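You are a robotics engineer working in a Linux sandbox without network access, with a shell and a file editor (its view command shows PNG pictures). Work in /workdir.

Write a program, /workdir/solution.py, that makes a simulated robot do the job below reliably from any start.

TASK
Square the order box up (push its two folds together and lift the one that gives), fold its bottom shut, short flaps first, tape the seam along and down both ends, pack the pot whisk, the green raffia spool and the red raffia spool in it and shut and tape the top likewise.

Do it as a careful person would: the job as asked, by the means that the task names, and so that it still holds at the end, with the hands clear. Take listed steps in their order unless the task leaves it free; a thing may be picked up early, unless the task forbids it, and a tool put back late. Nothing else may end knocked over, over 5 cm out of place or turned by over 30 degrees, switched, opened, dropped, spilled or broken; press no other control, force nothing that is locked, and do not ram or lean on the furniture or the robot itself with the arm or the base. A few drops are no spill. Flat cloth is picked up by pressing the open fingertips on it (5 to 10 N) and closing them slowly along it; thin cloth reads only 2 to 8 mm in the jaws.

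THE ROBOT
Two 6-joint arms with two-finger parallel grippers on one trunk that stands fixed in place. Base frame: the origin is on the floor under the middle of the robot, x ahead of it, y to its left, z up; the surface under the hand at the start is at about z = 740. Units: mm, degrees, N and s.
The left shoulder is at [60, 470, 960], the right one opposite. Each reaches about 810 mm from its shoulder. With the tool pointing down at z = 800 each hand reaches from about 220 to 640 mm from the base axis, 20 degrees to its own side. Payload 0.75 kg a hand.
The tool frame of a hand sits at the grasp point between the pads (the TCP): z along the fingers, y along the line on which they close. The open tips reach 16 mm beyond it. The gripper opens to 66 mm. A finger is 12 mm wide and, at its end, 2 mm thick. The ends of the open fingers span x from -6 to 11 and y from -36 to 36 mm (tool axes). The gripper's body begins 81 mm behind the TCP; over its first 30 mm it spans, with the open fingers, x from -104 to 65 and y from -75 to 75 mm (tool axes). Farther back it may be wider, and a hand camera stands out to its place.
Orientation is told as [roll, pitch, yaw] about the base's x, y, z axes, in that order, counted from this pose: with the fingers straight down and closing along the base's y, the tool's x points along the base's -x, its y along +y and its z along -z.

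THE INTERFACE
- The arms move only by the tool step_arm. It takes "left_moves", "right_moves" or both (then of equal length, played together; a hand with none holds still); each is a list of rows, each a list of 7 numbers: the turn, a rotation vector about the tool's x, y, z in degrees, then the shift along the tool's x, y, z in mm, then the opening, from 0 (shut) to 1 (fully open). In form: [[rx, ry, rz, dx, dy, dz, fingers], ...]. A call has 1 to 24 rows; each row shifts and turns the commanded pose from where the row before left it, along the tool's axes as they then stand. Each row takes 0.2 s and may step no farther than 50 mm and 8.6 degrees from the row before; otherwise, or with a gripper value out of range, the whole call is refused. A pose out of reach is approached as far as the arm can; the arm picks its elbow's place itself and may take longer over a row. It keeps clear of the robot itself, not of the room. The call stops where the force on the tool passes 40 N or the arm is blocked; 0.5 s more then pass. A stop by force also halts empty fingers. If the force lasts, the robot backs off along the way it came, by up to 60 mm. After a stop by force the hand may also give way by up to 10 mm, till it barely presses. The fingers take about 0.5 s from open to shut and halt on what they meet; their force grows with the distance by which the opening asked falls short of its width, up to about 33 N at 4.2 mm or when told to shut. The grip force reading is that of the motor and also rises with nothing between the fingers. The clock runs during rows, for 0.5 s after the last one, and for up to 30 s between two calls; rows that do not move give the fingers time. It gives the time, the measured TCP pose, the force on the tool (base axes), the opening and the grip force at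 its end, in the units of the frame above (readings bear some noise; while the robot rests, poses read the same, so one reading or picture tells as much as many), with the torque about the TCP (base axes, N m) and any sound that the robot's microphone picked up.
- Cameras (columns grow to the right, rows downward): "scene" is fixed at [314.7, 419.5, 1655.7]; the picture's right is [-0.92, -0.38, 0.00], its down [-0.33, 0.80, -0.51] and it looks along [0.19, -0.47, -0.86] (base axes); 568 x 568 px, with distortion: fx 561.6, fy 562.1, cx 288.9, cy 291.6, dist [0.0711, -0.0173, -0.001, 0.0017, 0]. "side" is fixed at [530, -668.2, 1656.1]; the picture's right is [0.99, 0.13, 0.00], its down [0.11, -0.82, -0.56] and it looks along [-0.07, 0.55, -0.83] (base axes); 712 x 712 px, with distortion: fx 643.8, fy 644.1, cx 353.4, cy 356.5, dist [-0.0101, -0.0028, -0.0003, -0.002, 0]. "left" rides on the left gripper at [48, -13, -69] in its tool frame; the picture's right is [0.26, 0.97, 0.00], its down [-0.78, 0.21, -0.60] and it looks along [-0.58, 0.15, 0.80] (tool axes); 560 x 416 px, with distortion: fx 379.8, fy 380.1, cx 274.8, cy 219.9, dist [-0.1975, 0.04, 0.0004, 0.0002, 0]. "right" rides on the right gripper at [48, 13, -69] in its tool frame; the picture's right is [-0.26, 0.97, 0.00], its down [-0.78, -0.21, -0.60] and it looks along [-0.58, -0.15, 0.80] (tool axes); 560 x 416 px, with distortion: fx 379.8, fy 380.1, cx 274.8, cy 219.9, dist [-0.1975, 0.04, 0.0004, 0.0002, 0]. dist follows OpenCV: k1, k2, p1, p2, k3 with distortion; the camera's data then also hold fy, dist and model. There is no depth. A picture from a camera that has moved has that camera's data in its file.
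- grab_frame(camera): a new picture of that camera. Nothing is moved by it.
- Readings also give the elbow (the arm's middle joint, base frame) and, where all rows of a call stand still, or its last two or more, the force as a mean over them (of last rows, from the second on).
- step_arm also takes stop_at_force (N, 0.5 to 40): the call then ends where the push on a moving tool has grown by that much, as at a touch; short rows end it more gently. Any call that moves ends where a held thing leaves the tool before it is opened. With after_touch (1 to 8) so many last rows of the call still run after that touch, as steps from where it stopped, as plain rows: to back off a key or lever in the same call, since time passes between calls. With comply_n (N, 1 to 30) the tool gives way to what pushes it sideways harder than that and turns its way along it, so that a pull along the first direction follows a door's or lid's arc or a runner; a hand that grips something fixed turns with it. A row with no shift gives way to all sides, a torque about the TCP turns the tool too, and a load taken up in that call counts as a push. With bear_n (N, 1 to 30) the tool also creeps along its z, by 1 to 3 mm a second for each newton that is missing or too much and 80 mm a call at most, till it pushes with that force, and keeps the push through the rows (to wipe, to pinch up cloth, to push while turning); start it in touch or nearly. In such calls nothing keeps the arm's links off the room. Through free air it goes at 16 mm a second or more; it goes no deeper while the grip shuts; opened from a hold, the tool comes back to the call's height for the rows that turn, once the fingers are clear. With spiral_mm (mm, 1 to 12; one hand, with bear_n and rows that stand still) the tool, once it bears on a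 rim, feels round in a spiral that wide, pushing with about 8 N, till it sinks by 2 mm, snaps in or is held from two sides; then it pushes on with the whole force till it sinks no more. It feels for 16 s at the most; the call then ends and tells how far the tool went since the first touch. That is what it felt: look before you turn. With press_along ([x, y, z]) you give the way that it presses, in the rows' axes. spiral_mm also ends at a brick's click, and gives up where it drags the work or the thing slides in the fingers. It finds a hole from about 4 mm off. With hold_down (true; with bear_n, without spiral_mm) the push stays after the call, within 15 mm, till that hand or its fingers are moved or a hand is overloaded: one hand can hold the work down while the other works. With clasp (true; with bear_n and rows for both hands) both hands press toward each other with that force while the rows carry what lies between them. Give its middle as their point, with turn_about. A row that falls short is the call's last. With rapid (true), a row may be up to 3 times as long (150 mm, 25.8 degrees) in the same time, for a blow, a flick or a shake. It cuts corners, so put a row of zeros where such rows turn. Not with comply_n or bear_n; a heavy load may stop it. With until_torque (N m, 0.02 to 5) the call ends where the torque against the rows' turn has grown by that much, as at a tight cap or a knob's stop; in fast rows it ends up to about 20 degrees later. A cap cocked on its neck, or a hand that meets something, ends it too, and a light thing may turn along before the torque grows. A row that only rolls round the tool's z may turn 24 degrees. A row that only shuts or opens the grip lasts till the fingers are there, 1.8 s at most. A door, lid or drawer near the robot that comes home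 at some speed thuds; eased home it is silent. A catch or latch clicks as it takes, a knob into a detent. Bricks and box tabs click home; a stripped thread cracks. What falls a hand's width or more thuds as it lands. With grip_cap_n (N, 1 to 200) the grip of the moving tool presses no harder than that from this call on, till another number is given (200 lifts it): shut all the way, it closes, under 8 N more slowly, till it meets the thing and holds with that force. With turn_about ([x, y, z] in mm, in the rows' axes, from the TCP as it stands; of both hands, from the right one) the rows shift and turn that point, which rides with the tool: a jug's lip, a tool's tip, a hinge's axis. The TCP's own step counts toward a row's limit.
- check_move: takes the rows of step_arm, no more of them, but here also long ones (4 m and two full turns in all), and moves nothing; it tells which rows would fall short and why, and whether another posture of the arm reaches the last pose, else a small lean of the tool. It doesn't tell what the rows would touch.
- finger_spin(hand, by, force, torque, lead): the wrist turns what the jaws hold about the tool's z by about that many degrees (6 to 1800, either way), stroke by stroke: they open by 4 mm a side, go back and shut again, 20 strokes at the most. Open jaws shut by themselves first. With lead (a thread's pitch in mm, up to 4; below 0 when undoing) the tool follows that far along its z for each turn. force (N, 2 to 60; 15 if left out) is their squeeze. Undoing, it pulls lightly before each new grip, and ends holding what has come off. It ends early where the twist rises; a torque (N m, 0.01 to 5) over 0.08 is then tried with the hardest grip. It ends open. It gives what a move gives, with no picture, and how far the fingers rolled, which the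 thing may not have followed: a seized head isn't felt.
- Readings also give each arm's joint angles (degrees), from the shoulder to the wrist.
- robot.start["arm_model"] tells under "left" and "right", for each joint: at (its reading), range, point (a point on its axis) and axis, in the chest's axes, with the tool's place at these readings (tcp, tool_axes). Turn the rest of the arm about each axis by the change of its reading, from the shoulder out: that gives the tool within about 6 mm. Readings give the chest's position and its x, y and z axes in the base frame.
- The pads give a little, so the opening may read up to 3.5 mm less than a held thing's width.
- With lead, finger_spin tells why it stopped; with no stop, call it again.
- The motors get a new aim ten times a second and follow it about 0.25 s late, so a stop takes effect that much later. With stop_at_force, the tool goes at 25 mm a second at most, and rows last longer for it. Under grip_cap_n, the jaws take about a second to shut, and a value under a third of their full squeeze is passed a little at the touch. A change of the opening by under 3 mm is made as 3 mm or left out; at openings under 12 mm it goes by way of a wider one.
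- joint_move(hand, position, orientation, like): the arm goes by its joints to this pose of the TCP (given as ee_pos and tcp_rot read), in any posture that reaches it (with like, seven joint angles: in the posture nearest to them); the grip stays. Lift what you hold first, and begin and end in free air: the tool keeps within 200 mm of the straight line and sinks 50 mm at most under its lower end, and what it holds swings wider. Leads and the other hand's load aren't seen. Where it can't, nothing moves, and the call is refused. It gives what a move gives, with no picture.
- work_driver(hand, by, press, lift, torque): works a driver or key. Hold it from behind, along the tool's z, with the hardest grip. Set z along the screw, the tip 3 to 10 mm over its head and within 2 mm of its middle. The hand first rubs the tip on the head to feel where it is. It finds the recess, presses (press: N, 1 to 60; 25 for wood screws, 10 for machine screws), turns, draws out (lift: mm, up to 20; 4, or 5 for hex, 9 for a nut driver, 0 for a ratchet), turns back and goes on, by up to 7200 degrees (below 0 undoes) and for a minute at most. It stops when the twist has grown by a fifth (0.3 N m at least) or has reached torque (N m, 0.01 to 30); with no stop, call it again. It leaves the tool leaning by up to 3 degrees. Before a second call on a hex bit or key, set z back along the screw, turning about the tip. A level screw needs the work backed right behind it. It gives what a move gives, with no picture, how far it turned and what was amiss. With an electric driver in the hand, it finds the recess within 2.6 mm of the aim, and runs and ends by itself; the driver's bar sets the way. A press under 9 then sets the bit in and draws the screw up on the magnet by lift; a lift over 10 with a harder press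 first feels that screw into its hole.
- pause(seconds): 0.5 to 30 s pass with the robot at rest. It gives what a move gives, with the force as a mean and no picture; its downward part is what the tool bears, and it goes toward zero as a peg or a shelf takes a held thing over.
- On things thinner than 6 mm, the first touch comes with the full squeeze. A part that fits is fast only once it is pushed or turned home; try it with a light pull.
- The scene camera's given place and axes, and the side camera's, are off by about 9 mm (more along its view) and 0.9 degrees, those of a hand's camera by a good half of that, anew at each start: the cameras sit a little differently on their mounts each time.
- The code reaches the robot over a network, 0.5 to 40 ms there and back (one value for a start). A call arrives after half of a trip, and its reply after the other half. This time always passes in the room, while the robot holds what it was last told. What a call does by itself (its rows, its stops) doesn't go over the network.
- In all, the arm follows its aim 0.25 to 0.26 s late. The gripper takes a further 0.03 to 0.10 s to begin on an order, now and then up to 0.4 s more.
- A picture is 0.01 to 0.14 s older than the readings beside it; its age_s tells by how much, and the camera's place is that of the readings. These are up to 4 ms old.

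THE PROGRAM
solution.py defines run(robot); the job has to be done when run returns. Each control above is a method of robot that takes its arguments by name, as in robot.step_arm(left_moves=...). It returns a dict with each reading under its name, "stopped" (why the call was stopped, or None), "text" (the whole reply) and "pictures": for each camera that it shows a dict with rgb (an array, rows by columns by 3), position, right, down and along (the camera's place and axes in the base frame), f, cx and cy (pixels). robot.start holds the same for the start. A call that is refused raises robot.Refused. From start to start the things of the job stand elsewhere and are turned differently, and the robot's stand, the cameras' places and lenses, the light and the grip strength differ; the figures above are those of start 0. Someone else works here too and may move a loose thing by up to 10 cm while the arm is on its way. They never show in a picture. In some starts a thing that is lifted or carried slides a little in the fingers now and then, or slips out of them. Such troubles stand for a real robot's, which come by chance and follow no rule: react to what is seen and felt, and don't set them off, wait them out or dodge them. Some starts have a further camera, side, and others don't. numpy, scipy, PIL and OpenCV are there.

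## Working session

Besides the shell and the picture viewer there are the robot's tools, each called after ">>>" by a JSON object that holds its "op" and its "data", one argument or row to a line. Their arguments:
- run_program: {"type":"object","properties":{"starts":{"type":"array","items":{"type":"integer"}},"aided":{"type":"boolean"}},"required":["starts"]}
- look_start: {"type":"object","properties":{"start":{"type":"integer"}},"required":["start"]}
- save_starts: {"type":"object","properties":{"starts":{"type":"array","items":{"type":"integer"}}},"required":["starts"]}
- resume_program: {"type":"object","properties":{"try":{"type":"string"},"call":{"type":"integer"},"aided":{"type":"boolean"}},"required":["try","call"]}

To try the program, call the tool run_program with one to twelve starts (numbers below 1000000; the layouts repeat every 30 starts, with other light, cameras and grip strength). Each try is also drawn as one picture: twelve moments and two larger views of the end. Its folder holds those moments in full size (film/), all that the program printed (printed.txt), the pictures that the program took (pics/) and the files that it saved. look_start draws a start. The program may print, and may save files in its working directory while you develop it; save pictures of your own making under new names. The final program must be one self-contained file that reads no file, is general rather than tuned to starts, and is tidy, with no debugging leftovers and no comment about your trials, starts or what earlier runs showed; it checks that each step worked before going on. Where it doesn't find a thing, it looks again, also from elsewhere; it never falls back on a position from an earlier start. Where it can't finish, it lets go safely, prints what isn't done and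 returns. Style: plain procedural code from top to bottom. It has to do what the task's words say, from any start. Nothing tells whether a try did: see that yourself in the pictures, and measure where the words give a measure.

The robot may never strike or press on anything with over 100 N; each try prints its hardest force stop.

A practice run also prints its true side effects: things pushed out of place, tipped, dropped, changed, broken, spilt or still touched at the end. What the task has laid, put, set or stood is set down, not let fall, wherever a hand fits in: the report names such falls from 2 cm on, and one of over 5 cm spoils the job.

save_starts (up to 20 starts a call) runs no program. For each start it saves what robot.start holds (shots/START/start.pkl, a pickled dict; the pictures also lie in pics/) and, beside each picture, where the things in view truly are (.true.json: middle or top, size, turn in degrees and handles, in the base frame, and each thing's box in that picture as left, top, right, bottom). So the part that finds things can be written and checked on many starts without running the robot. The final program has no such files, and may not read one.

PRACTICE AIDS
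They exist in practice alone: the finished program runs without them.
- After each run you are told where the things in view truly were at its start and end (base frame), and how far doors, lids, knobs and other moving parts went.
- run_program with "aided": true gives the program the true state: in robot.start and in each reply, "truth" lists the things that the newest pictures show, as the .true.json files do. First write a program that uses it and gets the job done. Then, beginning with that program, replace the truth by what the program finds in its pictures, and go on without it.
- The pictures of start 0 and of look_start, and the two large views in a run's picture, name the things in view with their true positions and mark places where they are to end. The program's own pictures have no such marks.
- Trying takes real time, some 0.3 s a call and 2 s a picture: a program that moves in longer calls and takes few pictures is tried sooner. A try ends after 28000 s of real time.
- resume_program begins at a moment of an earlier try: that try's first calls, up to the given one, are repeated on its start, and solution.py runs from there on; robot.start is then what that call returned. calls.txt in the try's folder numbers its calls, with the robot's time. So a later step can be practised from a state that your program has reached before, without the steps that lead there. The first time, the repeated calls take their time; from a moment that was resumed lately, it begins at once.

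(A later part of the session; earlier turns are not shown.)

```bash
cd /workdir && cat core.py
```

```text
"""Squares up the order box, shuts and tapes its bottom, packs it, and shuts and tapes its top.

Units are mm, degrees and N. Places are in the robot's base frame.
"""
import re

import cv2
import numpy as np
from scipy import ndimage
from scipy.optimize import least_squares
from scipy.spatial.transform import Rotation
from scipy.stats import theilslopes

HANDS = ("left", "right")
X, Y, Z = np.eye(3)
ZERO = np.zeros(3)
TABLE, ALOFT = 740.0, 1065.0

# The arms: six joints each, from the shoulder to the wrist.
SHOULDER = {"left": np.array([60.0, 470, 960]), "right": np.array([60.0, -470, 960])}
MIRROR = {"left": -1, "right": 1}
LOWEST = np.array([-173, -102, 4, -173, -103, -173])
HIGHEST = np.array([173, 69, 176, 173, 124, 173])
STIFFNESS = np.array([1.2, 5.5, 5.0, 1.2, 1.7, 1.2])  # N m per degree
FASTEST = np.array([9, 7, 7, 14, 12, 14])  # degrees a row
WRIST, REACH = 199.7, 588
TIP = np.array([4, 0, 15.5])
DOWN = np.diag([-1.0, 1, -1])

arm = {}    # per hand: the pose last commanded and what it was meant to achieve
state = {}  # the robot, its latest reply and what is known of the things
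# How far each camera is shifted and turned on its mount, and how far each joint lies from its reading.
errors = {"left": np.zeros(12), "right": np.zeros(12), "scene": np.zeros(6)}


class Trouble(Exception):
    """A step could not be done."""


# ---------------------------------------------------------------- geometry

def vec(*parts):
    return np.array(parts, float)


def unit(v):
    return np.asarray(v, float) / np.linalg.norm(v)


def sin(degrees):
    return np.sin(np.radians(degrees))


def cos(degrees):
    return np.cos(np.radians(degrees))


def wrap(degrees, period=360):
    return (degrees + period / 2) % period - period / 2


def heading(degrees):
    return vec(cos(degrees), sin(degrees), 0)


def bearing(v):
    return np.degrees(np.arctan2(v[1], v[0]))


def spin(v):
    """The rotation matrix of a rotation vector."""
    return cv2.Rodrigues(np.radians(v))[0]


def rotvec(R):
    return Rotation.from_matrix(R).as_rotvec(degrees=True)


def axes(z, x):
    """Axes with this z, and with x as near to the given one as can be."""
    z = unit(z)
    x = unit(x - z * (x @ z))
    return np.column_stack([x, np.cross(z, x), z])


def leaning(toward, degrees, x=None):
    """A tool that points down with its wrist leaning that way; its camera is on the side x."""
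    return axes(-Z * cos(degrees) - toward * sin(degrees), toward if x is None else x)


def forward(hand, q):
    """The tool's place and axes at these joint angles."""
    side = MIRROR[hand]
    R = spin(Z * side * q[0]) @ spin(Y * q[1])
    p = SHOULDER[hand] + R @ vec(60, 0, 300)
    R = R @ spin(Y * q[2])
    p = p + R[:, 2] * 300
    R = R @ spin(Z * side * q[3]) @ spin(Y * q[4]) @ spin(Z * side * q[5])
    return p + R[:, 2] * WRIST, R


def stretch(hand, p, R):
    """The distance from the shoulder to the wrist; the arm is straight at 606."""
    return np.linalg.norm(p - R[:, 2] * WRIST - SHOULDER[hand])


def eased(hand, point, R, at):
    """The pose with the tool's point `at` at `point`, leaning toward the shoulder if the reach needs that."""
    wrist, shoulder = -R @ (at + Z * WRIST), SHOULDER[hand] - point
    near, far = np.linalg.norm(wrist), np.linalg.norm(shoulder)
    if far > near + REACH:
        raise Trouble(f"{np.round(point)} is out of the {hand} hand's reach")
    if np.linalg.norm(wrist - shoulder) > REACH:
        angle = np.arccos(wrist @ shoulder / (near * far)) - np.arccos((near ** 2 + far ** 2 - REACH ** 2) / (2 * near * far))
        R = spin(unit(np.cross(wrist, shoulder)) * np.degrees(angle)) @ R
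    return point - R @ at, R


def inverse(hand, p, R, near=None):
    """The joint angles for a pose, in the posture nearest to the given one or else with the wrist bent down."""
    w = p - R[:, 2] * WRIST - SHOULDER[hand]
    far, upper, side = np.linalg.norm(w), np.hypot(60, 300), MIRROR[hand]
    far = min(far, 604)
    slope = np.degrees(np.arctan2(np.hypot(w[0], w[1]), w[2]))
    lift = slope - np.degrees(np.arccos((upper ** 2 + far ** 2 - 9e4) / (2 * upper * far))) - 11.31
    fore = slope + np.degrees(np.arccos((9e4 + far ** 2 - upper ** 2) / (600 * far)))
    M = (spin(Z * bearing(w)) @ spin(Y * fore)).T @ R
    roll, twist = bearing(M[:, 2]), bearing((-M[2, 0], M[2, 1]))
    bend = np.degrees(np.arccos(np.clip(M[2, 2], -1, 1)))
    both = [vec(side * bearing(w), lift, fore - lift, side * wrap(roll + flip), bend * cos(flip),
                side * wrap(twist + flip)) for flip in (0, 180)]
    if near is None:
        return both[int(abs(both[0][3]) > 140)]
    return min(both, key=lambda q: np.abs(q - near)[3:].sum())


def jacobian(hand, q):
    p, R = forward(hand, q)
    moved = [forward(hand, q + step) for step in np.eye(6) * 0.01]
    return np.array([np.r_[(p2 - p) / 1000, np.radians(rotvec(R2 @ R.T))] for p2, R2 in moved]).T / np.radians(0.01)


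# ---------------------------------------------------------------- moving soft arms

def call(control, **arguments):
    reply = getattr(state["robot"], control)(**arguments)
    if "time_s" in reply:
        state["reply"] = reply
    state["heard"] += [line[6:].strip() for line in reply["text"].splitlines() if line.startswith("heard:")]
    return reply


def reading(hand):
    """The tool's place and axes, and the joint angles, as the motors tell them."""
    reply = state["reply"]
    p, R = vec(*reply[hand + "_ee_pos"]), Rotation.from_euler("xyz", reply[hand + "_tcp_rot"], True).as_matrix() @ DOWN
    return p, R, inverse(hand, p, R, np.delete(reply[hand + "_joint angles"], 2))


def joints(hand):
    return reading(hand)[2] + errors[hand][6:]


def pose(hand):
    return forward(hand, joints(hand))


def fingertip(hand, at=TIP):
    p, R = pose(hand)
    return p + R @ at


def gap(hand):
    return state["reply"][hand + "_grip_width"]


def aim(point, R, push=ZERO, at=TIP, grip=None, loads=()):
    """A waypoint: the tool's point `at` is at `point` and pushes with `push`, while it also bears `loads`."""
    wrench = sum(np.r_[force, np.cross(R @ where / 1000, force)] for force, where in ((push, at), *loads))
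    return {"point": point, "R": R, "at": at, "wrench": wrench, "grip": grip}


def aimed(hand, shift=ZERO, grip=None):
    """A waypoint, without any push, where the hand is now meant to be or that far from there."""
    p, R = forward(hand, arm[hand]["q"])
    return aim(p + R @ TIP + shift, R, grip=grip)


def above(way, height=ALOFT):
    """The waypoint without its push, and raised to that height."""
    return {**way, "point": vec(*way["point"][:2], max(height, way["point"][2])), "wrench": np.zeros(6)}


def forget(hand):
    """Takes the measured pose for the commanded one, as the robot does after a stop."""
    arm[hand].update(sent=reading(hand)[:2], q=joints(hand), wrench=np.zeros(6), slip=np.zeros(6))


def command(hand, q, wrench, slip):
    """The pose to ask for, so that the joints reach q against their friction and a load."""
    p, R = forward(hand, q)
    out = np.hypot(*(p - R[:, 2] * WRIST - SHOULDER[hand])[:2]) / 1000
    lead = vec(0.08, 0.3 + 0.62 * out, 0.43, 0.18, 0.23, 0.16) * slip + vec(0, 0.35 - 1.3 * out, 0, 0, 0, 0)
    return forward(hand, q - errors[hand][6:] + lead + arm[hand]["trim"] + jacobian(hand, q).T @ wrench / STIFFNESS)


def leg(hand, start, ahead, count):
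    """That many rows from one state of an arm straight to the first of the waypoints ahead."""
    goal = ahead[0]
    (p, R), at = forward(hand, start["q"]), goal["at"]
    p_end, R_end = eased(hand, goal["point"], goal["R"], at)
    swing, turn = inverse(hand, p_end, R_end) - start["q"], rotvec(R.T @ R_end)
    rows = [start]
    for part in np.arange(1, count + 1) / count:
        last, rough = rows[-1], start["q"] + swing * part
        turned = forward(hand, rough)[1] if np.abs(swing[3:]).max() > 80 else R @ spin(turn * part)
        q = inverse(hand, *eased(hand, (p + R @ at) * (1 - part) + goal["point"] * part, turned, at), rough)
        q = np.clip(q, LOWEST + errors[hand][6:], HIGHEST + errors[hand][6:])
        wrench = start["wrench"] + (goal["wrench"] - start["wrench"]) * part
        slip = np.clip(last["slip"] + (q - last["q"]) * 4, -1, 1)
        grip = last["grip"] if goal["grip"] is None else goal["grip"]
        rows.append({"q": q, "wrench": wrench, "slip": slip, "grip": grip, "ahead": ahead,
                     "sent": command(hand, q, wrench, slip)})
    return rows[1:]


def steps(start, rows):
    """The rows as step_arm takes them."""
    out = []
    for before, row in zip([start] + rows, rows):
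        (p, R), (p2, R2) = before["sent"], row["sent"]
        out.append([float(value) for value in (*rotvec(R.T @ R2), *(R.T @ (p2 - p)), row["grip"])])
    return out


def play(plan, **options):
    """Sends planned rows. Returns the row in which the robot stopped, if it did."""
    for first in range(0, len(next(iter(plan.values()))), 24):
        part = {hand: rows[first:first + 24] for hand, rows in plan.items()}
        reply = call("step_arm", **{hand + "_moves": steps(arm[hand], rows) for hand, rows in part.items()}, **options)
        stop = re.search(r"stopped in row (\d+)", reply["text"])
        done = min(max(int(stop[1]), 1), 24) if stop else 24
        for hand, rows in part.items():
            arm[hand].update(rows[:done][-1])
        if reply["stopped"]:
            for hand in HANDS:
                forget(hand)
            return {hand: rows[:done][-1] for hand, rows in part.items()}
    return None


def route(ways, step, turn):
    """The rows that take the hands through their waypoints together."""
    plan = {hand: [arm[hand]] for hand in ways}
    for index in range(max(map(len, ways.values()))):
        count = 2
        for _ in range(8):
            legs = {hand: leg(hand, plan[hand][-1], way[min(index, len(way) - 1):], count) for hand, way in ways.items()}
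            rows = np.array([steps(plan[hand][-1], legs[hand]) for hand in ways])
            turns, shifts = np.linalg.norm(rows[..., :3], axis=2), np.linalg.norm(rows[..., 3:6], axis=2)
            bends = np.abs(np.diff([[row["q"] for row in plan[hand][-1:] + legs[hand]] for hand in ways], axis=1))
            excess = max(turns.max() / 8.4, shifts.max() / 48, turns[:, -1].max() / turn, shifts[:, -1].max() / step,
                         (bends.max(axis=(0, 1)) / FASTEST).max())
            if excess <= 1:
                break
            count = min(int(count * excess) + 1, 120)
        else:
            raise Trouble("no smooth way for the arm")
        for hand in ways:
            plan[hand] += legs[hand]
    return {hand: rows[1:] for hand, rows in plan.items()}


def move(step=30, turn=7, **ways):
    """Takes one hand or both through their waypoints, `step` mm and `turn` degrees a row at most.

    A stop relaxes both arms, so both then go on to their waypoints, more slowly."""
    ways = {hand: way if isinstance(way, list) else [way] for hand, way in ways.items()}
    for pace in (1, 0.5, 0.3):
        stopped = play(route(ways, step * pace, turn * pace))
        if not stopped:
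            return
        ways = {hand: stopped.get(hand, arm[hand])["ahead"] for hand in HANDS}
    raise Trouble("an arm is blocked")


def both(pairs, **options):
    move(left=[pair[0] for pair in pairs], right=[pair[1] for pair in pairs], **options)


def rise(*hands):
    """Lifts the hands straight up, clear of everything."""
    move(**{hand: above(aimed(hand)) for hand in hands})


def hover(height=ALOFT, **ways):
    """Takes hands up and over to above their waypoints."""
    move(**{hand: [above(aimed(hand), height), above(way, height)] for hand, way in ways.items()})


def fingers(grip_cap_n=None, **openings):
    """Sets the opening of one hand or both, in mm, and waits for the fingers."""
    play({hand: [{**arm[hand], "grip": min(width / 66, 1.0)}] for hand, width in openings.items()},
         **({"grip_cap_n": grip_cap_n} if grip_cap_n else {}))


def settle(*hands):
    """In free air, trims the command till the hands are read where they are meant to be."""
    for _ in range(3):
        plan = {}
        for hand in hands:
            own = arm[hand]
            miss = own["q"] - joints(hand)
            if np.linalg.norm(forward(hand, own["q"])[0] - pose(hand)[0]) > 2 and np.abs(miss).max() < 4:
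                own["trim"] = np.clip(own["trim"] + np.clip(miss, -1.2, 1.2), -2.5, 2.5)
                slip = np.clip(own["slip"] + miss * 4, -1, 1)
                plan[hand] = [{"slip": slip, "grip": own["grip"], "sent": command(hand, own["q"], own["wrench"], slip)}]
        if not plan:
            return
        play(plan)


def wake(robot):
    """Gives each arm a known command, a little above where it stands."""
    state.update(robot=robot, reply=robot.start, heard=[], table={}, places={}, turned=False)
    for hand in HANDS:
        p, R, _ = reading(hand)
        p = p + Z * 25
        call("joint_move", hand=hand, position=p.tolist(), like=state["reply"][hand + "_joint angles"],
             orientation=Rotation.from_matrix(R @ DOWN).as_euler("xyz", True).tolist())
        arm[hand] = {"grip": 1.0, "trim": np.zeros(6)}
        forget(hand)
        arm[hand].update(sent=(p, R), ahead=[aimed(hand)])
```

```bash
cd /workdir && cat see.py
```

```text
# ---------------------------------------------------------------- seeing

DARK, PLAIN, CARD, RED, GREEN = range(5)
CORNERS = np.array([[i, j, k] for i in (0, 1) for j in (0, 1) for k in (0, 1)])
MARGIN = 70
FINGER = ((14.7, (0.1, 9.7), (32.3, 33.7)), (-39.2, (-17.4, 21.6), (36.7, 54.3)))  # at two z: from and to in x and y


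def look(camera):
    """A new picture without its distortion, with its pixels sorted by colour and the outlines of coloured things."""
    picture = call("grab_frame", camera=camera)["pictures"][camera]
    view = {"camera": camera, "place": picture["position"],
            "axes": np.column_stack([picture["right"], picture["down"], picture["along"]])}
    if camera in HANDS:
        p, R, q = reading(camera)
        sag = 0.38 * (np.cross(Z, R[:, 2]) @ jacobian(camera, q)[3:]) * [0, 0, 0, 1, 1, 0]
        view.update(place=R.T @ (view["place"] - p), axes=R.T @ view["axes"], q=q + sag)
    lens = np.array([[picture["f"], 0, picture["cx"]], [0, picture.get("fy", picture["f"]), picture["cy"]], [0, 0, 1]])
    view["lens"] = lens + MARGIN * np.outer(X + Y, Z)
    size = [length + 2 * MARGIN for length in picture["rgb"].shape[1::-1]]
    maps = cv2.initUndistortRectifyMap(lens, vec(*picture.get("dist", [0] * 5)), None, view["lens"], size, cv2.CV_32FC1)
    rgb = cv2.remap(cv2.GaussianBlur(np.float32(picture["rgb"]), (0, 0), 0.9), *maps, cv2.INTER_LINEAR)
    red, green, blue = np.log(rgb + 4).transpose(2, 0, 1)
    warmth, yellow = red - green + 0.08 * green, green - blue + 0.1 * green  # the same in light and shade
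    if camera not in state["table"]:
        x, y, _ = on_level(view, np.indices(size[::-1])[::-1].T, TABLE).T
        zone = (abs(x - 450) < 150) & (abs(y + 100) < 450)
        zone &= (green > np.percentile(green[zone], 96) - 0.2) & (rgb.max(axis=2) < 252)
        state["table"][camera] = [np.median(shade[zone]) for shade in (warmth, yellow, green)]
    warmth, yellow, light = (shade - table for shade, table in zip((warmth, yellow, green), state["table"][camera]))
    lit = rgb.max(axis=2) > 0.13 * np.exp(state["table"][camera][2])
    colours = np.select([~lit, warmth > yellow + 0.3, (warmth < -0.15) & (yellow > 0.2), warmth > 0.07, light > -1.1],
                        [DARK, RED, GREEN, CARD, PLAIN], DARK)
    arms = np.zeros(colours.shape, np.uint8)
    for _, polygon in silhouettes(view, [part for hand in HANDS if hand != camera for part in arm_parts(hand)]):
        cv2.fillConvexPoly(arms, np.int32(polygon), 1)
    colours[(arms > 0) & (colours == PLAIN)] = DARK
    coloured = ndimage.binary_dilation(cv2.medianBlur(np.uint8(colours > PLAIN), 5))
    clear = ~ndimage.binary_dilation(ndimage.binary_opening(colours == DARK, np.ones((4, 4))), iterations=4)
    return {**view, "colours": np.uint8(colours), "light": light, "shades": np.dstack([warmth, yellow, light]),
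            "outline": border(coloured, clear)}


def border(mask, clear):
    """Column and row of the points on the mask's edge, and whether each is clear of dark things that may hide more."""
    edges = [np.diff(mask, axis=axis) for axis in (0, 1)]
    return np.vstack([np.column_stack([np.argwhere(edge)[:, ::-1] + np.eye(2)[1 - axis] / 2, np.delete(clear, 0, axis)[edge]])
                      for axis, edge in enumerate(edges)])


def own_fingers(views):
    """A view in the tool's frame of the open fingers: they are what stays dark in a hand's pictures."""
    view = {key: value for key, value in views[0].items() if key != "q"}
    column, row = np.int32(view["lens"][:2, 2])
    bright = ndimage.label(np.sort([each["light"] for each in views], axis=0)[-2] > -0.75)[0]
    middle = np.zeros(bright.shape, bool)
    middle[row - 140:row + 140, column - 230:column + 230] = True
    finger = np.array([[x, y, z] for z, xs, ys in FINGER for x in xs for y in ys])
    outline = border(ndimage.binary_fill_holes(bright == bright[row, column]), middle)
    return {**view, "outline": outline[outline[:, 2] > 0], "parts": [(DARK, finger), (DARK, finger * [1, -1, 1])]}


def standpoint(view):
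    """The camera's place and axes when it took the picture."""
    error = errors[view["camera"]]
    p, R = forward(view["camera"], view["q"] + error[6:]) if "q" in view else (ZERO, np.eye(3))
    return p + R @ (view["place"] + error[:3]), R @ view["axes"] @ spin(error[3:6])


def on_level(view, pixels, height):
    """Where the rays through these pixels meet a level plane."""
    eye, R = standpoint(view)
    rays = np.insert(np.asarray(pixels, float), 2, 1, axis=-1) @ (R @ np.linalg.inv(view["lens"])).T
    return eye + rays * (height - eye[2]) / np.minimum(rays[..., 2:], -1e-3)


def silhouettes(view, parts):
    """The colour and the polygon in the picture of each convex part, the farthest first."""
    eye, R = standpoint(view)
    out = []
    for colour, points in sorted(view.get("parts", parts), key=lambda part: -np.linalg.norm(part[1].mean(axis=0) - eye)):
        seen = (points - eye) @ R @ view["lens"].T
        pixels = seen[:, :2] / np.maximum(seen[:, 2:], 15)
        out.append((colour, pixels[cv2.convexHull(np.float32(pixels), returnPoints=False)[:, 0]]))
    return out


def outside(view, parts, outline):
    """How far each point of an outline lies outside the parts' silhouette; below 0 within it."""
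    pixels, distance = outline[:, :2], np.full(len(outline), 1e3)
    for _, polygon in silhouettes(view, parts):
        sides = np.roll(polygon, -1, axis=0) - polygon
        normals = sides[:, ::-1] * [1, -1] / (np.hypot(*sides.T)[:, None] + 1e-9)
        distance = np.minimum(distance, (pixels @ normals.T - (polygon * normals).sum(axis=1)).max(axis=1))
    return distance


def match(views, parts):
    """Up to 1: how well the parts' colours are seen where they would be, and none just beside them."""
    score = area = 0
    for view in views:
        seen = view["colours"][::2, ::2]
        drawn = np.zeros(seen.shape, np.uint8)
        for colour, polygon in silhouettes(view, parts):
            cv2.fillConvexPoly(drawn, np.int32(polygon * 8), colour, shift=4)
        score -= np.count_nonzero((cv2.dilate(drawn, np.ones((9, 9))) > 0) & (cv2.dilate(drawn, None) == 0) & (seen > PLAIN))
        seen, drawn = seen[drawn > 0], drawn[drawn > 0]
        weight = np.where(drawn == CARD, 1, 2)
        score += weight @ ((seen == drawn) * 1.0 - (seen == PLAIN) - 0.3 * ((seen > PLAIN) & (seen != drawn)))
        area += weight @ np.where(seen == DARK, 0.25, 1)
    return score / (area + 20)


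def fit(views, shape, guess, spread, reach=(30, 10, 4)):
    """The numbers, within about `spread` of the guess, with which shape(*numbers) has the outlines seen."""
    change = np.zeros(len(guess))
    for limit in reach:
        parts = shape(*(guess + change * spread))
        near = [view["outline"][np.abs(outside(view, parts, view["outline"])) < limit * 1.5] for view in views]
        near = [points[::len(points) // 300 + 1] for points in near]

        def misses(change):
            parts = shape(*(guess + change * spread))
            miss = np.concatenate([outside(view, parts, points) for view, points in zip(views, near)]) / (limit / 3)
            miss = np.where(np.vstack(near)[:, 2], miss, np.maximum(miss, 0))
            return np.r_[np.sign(miss) * np.sqrt(np.log1p(miss ** 2)) * 0.3, change]
        change = least_squares(misses, change, max_nfev=12, xtol=1e-4, ftol=1e-3).x
    return guess + change * spread


def best(views, shape, guesses, spread):
    """The match and the numbers of the best fit from the likeliest guesses."""
    likeliest = sorted(guesses, key=lambda guess: -match(views, shape(*guess)))[:2]
    fits = [fit(views, shape, vec(*guess), vec(*spread[:len(guess)])) for guess in likeliest]
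    return max([(match(views, shape(*numbers)), numbers) for numbers in fits], key=lambda pair: pair[0])


def block(corner, *edges):
    return corner + CORNERS @ np.array(edges)


def cylinder(start, end, radius, end_radius=None):
    ring = np.array([heading(angle) for angle in range(0, 360, 18)]) @ axes(end - start, vec(0.3, 0.1, 0.9)).T
    return np.vstack([start + ring * radius, end + ring * (end_radius or radius)])


def arm_parts(hand):
    q, (p, R) = joints(hand), pose(hand)
    elbow = SHOULDER[hand] + spin(Z * MIRROR[hand] * q[0]) @ spin(Y * q[1]) @ vec(60, 0, 300)
    wrist = p - R[:, 2] * WRIST
    links = [cylinder(end + unit(end - start) * 35, start, 52) for start, end in ((SHOULDER[hand], elbow), (elbow, wrist), (p, wrist))]
    head = [block(vec(-25, -77, -105), X * 50, Y * 154, Z * 40), block(vec(-115, -33, -155), X * 115, Y * 66, Z * 55)]
    return [(DARK, points) for points in links + [p + points @ R.T for points in head]]


def box_parts(middle, u, w, corner, near=(0, 0, 0, 0), far=(0, 0, 0, 0)):
    """The box with its long walls along u. The left, right, front and back flaps on the side w are `near`."""
    n = np.cross(w, u)
    across = u * cos(corner) + n * sin(corner)
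    walls, flaps = [], []
    for index, side in enumerate((-1, 1, -1, 1)):
        centre, along, out, width, height, flap, length = (
            (middle + side * u * 137.5, across, side * np.cross(across, w), 75, 57, 69, 74) if index < 2 else
            (middle + side * across * 75, u, side * n, 138, 61, 134, 75.5))
        walls.append(block(centre - along * width - w * height, along * 2 * width, w * 2 * height, out * 3.5))
        for end, angle in ((w, near[index]), (-w, far[index])):
            flaps.append(block(centre + end * height - along * flap, along * 2 * flap,
                               (end * cos(angle) - out * sin(angle)) * length, (out * cos(angle) + end * sin(angle)) * 3.5))
    return [(CARD, points) for points in (np.vstack(walls), *flaps)]


def lying_box(x, y, yaw, corner=1.6):
    u = heading(yaw)
    return box_parts(vec(x, y, TABLE + 3.5 + 75 * sin(corner)), u, np.cross(u, Z), corner, far=[90 * state["turned"]] * 4)


def standing_box(x, y, yaw, corner, *flaps):
    """The box on its open top flaps, or on its shut bottom once it is turned over."""
    middle, lower = (vec(x, y, TABLE + 64.5), [90] * 4) if state["turned"] else (vec(x, y, TABLE + 136), [0] * 4)
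    return box_parts(middle, heading(yaw), Z, corner, flaps, lower)


def spool(colour, x, y, yaw=None):
    """A raffia spool that stands, or lies with its axis that way."""
    axis = Z if yaw is None else heading(yaw)
    middle = vec(x, y, TABLE + (28 if yaw is None else 26))
    return [(shade, cylinder(middle + axis * start, middle + axis * end, radius))
            for shade, start, end, radius in ((CARD, -28, -25, 26), (colour, -25, 25, 23.5), (CARD, 25, 28, 26))]


def whisk(x, y, yaw):
    """The pot whisk, with its bound end that way."""
    middle, axis = vec(x, y, TABLE + 24), heading(yaw)
    return [(colour, cylinder(middle + axis * start, middle + axis * end, *radii)) for colour, start, end, *radii in
            ((CARD, -123, 62, 23, 19), (RED, 62, 76, 23), (GREEN, 76, 105, 22), (CARD, 105, 123, 18))]


def gun_parts(origin, R):
    """The tape gun. Its x points to the nose and its z along the roll's axis."""
    parts = ((CARD, cylinder(vec(35, 5, -24), vec(35, 5, 24), 54)), (RED, cylinder(vec(35, 5, 24), vec(35, 5, 26), 36)),
             (RED, block(vec(-153, -28, -15), X * 125, Y * 21.6, Z * 30)),
             (CARD, block(vec(146, -56, -24), vec(-69, 95, 0), vec(-1, -1, 0), Z * 48)))
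    return [(colour, origin + points @ R.T) for colour, points in parts]


def lying_gun(x, y, yaw):
    return gun_parts(vec(x, y, TABLE + 29), spin(Z * yaw))


# Each loose thing's shape, a colour that gives it away, and where that colour lies on it.
THINGS = {"pot whisk": (whisk, GREEN, X * 90),
          "green raffia spool": (lambda *place: spool(GREEN, *place), GREEN, ZERO),
          "red raffia spool": (lambda *place: spool(RED, *place), RED, ZERO),
          "tape gun": (lying_gun, RED, X * 35)}
GOODS = list(THINGS)[:3]


def handler(name):
    return "left" if name in GOODS else "right"


def recognise(views, name):
    """The match and the place of a thing on the table."""
    shape, colour, mark = THINGS[name]
    patches = []
    for view in views:
        _, _, sizes, middles = cv2.connectedComponentsWithStats(np.uint8(view["colours"] == colour))
        patches += list(on_level(view, middles[1:][sizes[1:, 4] > 25], TABLE + 35))
    found = [(0, None)]
    for patch in patches:
        if 150 < patch[0] < 750 and -250 < patch[1] * -MIRROR[handler(name)] < 850:
            guesses = [(*(patch - spin(Z * yaw) @ mark)[:2], yaw) for yaw in range(0, 360, 12 if mark.any() else 45)]
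            guesses += [] if mark.any() else [patch[:2] + (dx, dy) for dx in (-15, 0, 15) for dy in (-15, 0, 15)]
            found.append(best(views, shape, guesses, (25, 25, 30)))
    return max(found, key=lambda pair: pair[0])


def calibrate(views, box):
    """Finds the flat box and, from how it looks from many sides, the errors of the cameras and the joints."""
    def shape(x, y, yaw, *rest):
        errors["left"], errors["right"], errors["scene"] = np.split(vec(*rest), (12, 24))
        return lying_box(x, y, yaw)
    own = [4, 3, 6, 0.35, 0.35, 0.35, 1, 0.7, 0.7, 2.5, 1.7, 2.5]
    spread = vec(50, 50, 10, *own, *own, 9, 9, 9, 1, 1, 1)
    fingers_seen = [own_fingers([view for view in views if view["camera"] == hand]) for hand in HANDS]
    numbers = fit(views + fingers_seen, shape, np.r_[box, np.zeros(30)], spread, (45, 15, 6, 3))
    shape(*numbers)
    return numbers[:3]


def gaze(hand, eye, target, roll=0):
    """A waypoint that puts the hand's camera at `eye` and has it look at `target`."""
    along = unit(target - eye)
    R = spin(along * roll) @ axes(along, -Z) @ axes(vec(-0.58, -0.15 * MIRROR[hand], 0.8), X).T
    return aim(eye, R, at=vec(48, 13 * MIRROR[hand], -69), grip=1)


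def viewpoint(hand, target, back, aside, height, roll):
    """A view of the target from that far back toward the hand's shoulder and that far to the side."""
    out = (target - SHOULDER[hand])[:2]
    radius = np.clip(np.linalg.norm(out) - back, 260, 500)
    eye = SHOULDER[hand] + heading(bearing(out) + np.degrees(aside * MIRROR[hand] / radius)) * radius
    return gaze(hand, vec(*eye[:2], height), target, roll * MIRROR[hand])


def overview(hand, attempt=0):
    """A view of the hand's side of the table; each attempt has another."""
    back, aside = ((220, 0), (280, 170), (200, -170))[attempt % 3]
    return viewpoint(hand, vec(450, 170 if hand == "left" else -480, TABLE), back, aside, 1150, 0)


def survey():
    """Finds the flat box, and on it the errors of the cameras and the joints."""
    for attempt in range(3):
        hover(**{hand: overview(hand, attempt) for hand in HANDS})
        views = [look(camera) for camera in ("scene", *HANDS)]
        guesses = [(x, y, yaw) for x in range(300, 660, 40) for y in range(-460, 80, 40) for yaw in range(-126, -50, 12)]
        _, box = best(views, lying_box, guesses, (50, 50, 10))
        for hand in HANDS:
            for view in ((300, 0, 1100, 0), (150, -200, 1130, -50), (80, 0, 1140, 80), (150, 200, 1130, 50)):
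                move(**{hand: viewpoint(hand, vec(*box[:2], TABLE), *view)})
                views.append(look(hand))
            move(**{hand: overview(hand)})
        known = {hand: errors[hand][6:].copy() for hand in HANDS}
        box = calibrate(views, box)
        for hand in HANDS:
            arm[hand]["q"] = arm[hand]["q"] + errors[hand][6:] - known[hand]
        if min(match([view], lying_box(*box)) for view in views[3:]) > 0.75:
            return box
    raise Trouble("the flat box is not to be seen")


def seek(*names):
    """Looks over the table for these things, all of one hand's side, and notes their places."""
    hand, missing = handler(names[0]), list(names)
    for attempt in range(3):
        hover(**{hand: overview(hand, attempt)})
        views = [look("scene"), look(hand)]
        for name in missing[:]:
            score, place = recognise(views, name)
            if score > 0.38:
                state["places"][name] = place
                missing.remove(name)
        if not missing:
            break
    return missing


def find_box(shape, *expected, free=HANDS):
    """Looks at the box from the free hands. Returns its x, y, yaw, corner and what else the shape takes."""
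    expected = vec(*expected)
    target = shape(*expected)[0][1].mean(axis=0)
    for back, aside in ((330, 0), (270, 170), (270, -170)):
        hover(**{hand: viewpoint(hand, target, back, aside, 1150, 0) for hand in free})
        views = [look(camera) for camera in ("scene", *free)]
        for wide in (0, 3):
            span = range(-wide, wide + 1)
            shifts = [np.r_[x * 35, y * 35, yaw * 10, expected[3:] * 0] for x in span for y in span for yaw in span]
            score, box = best(views, shape, expected + shifts, (30, 30, 10, 12, 20, 20, 20, 20))
            if score > 0.8:
                return box
    raise Trouble("the box does not look as it should")
```

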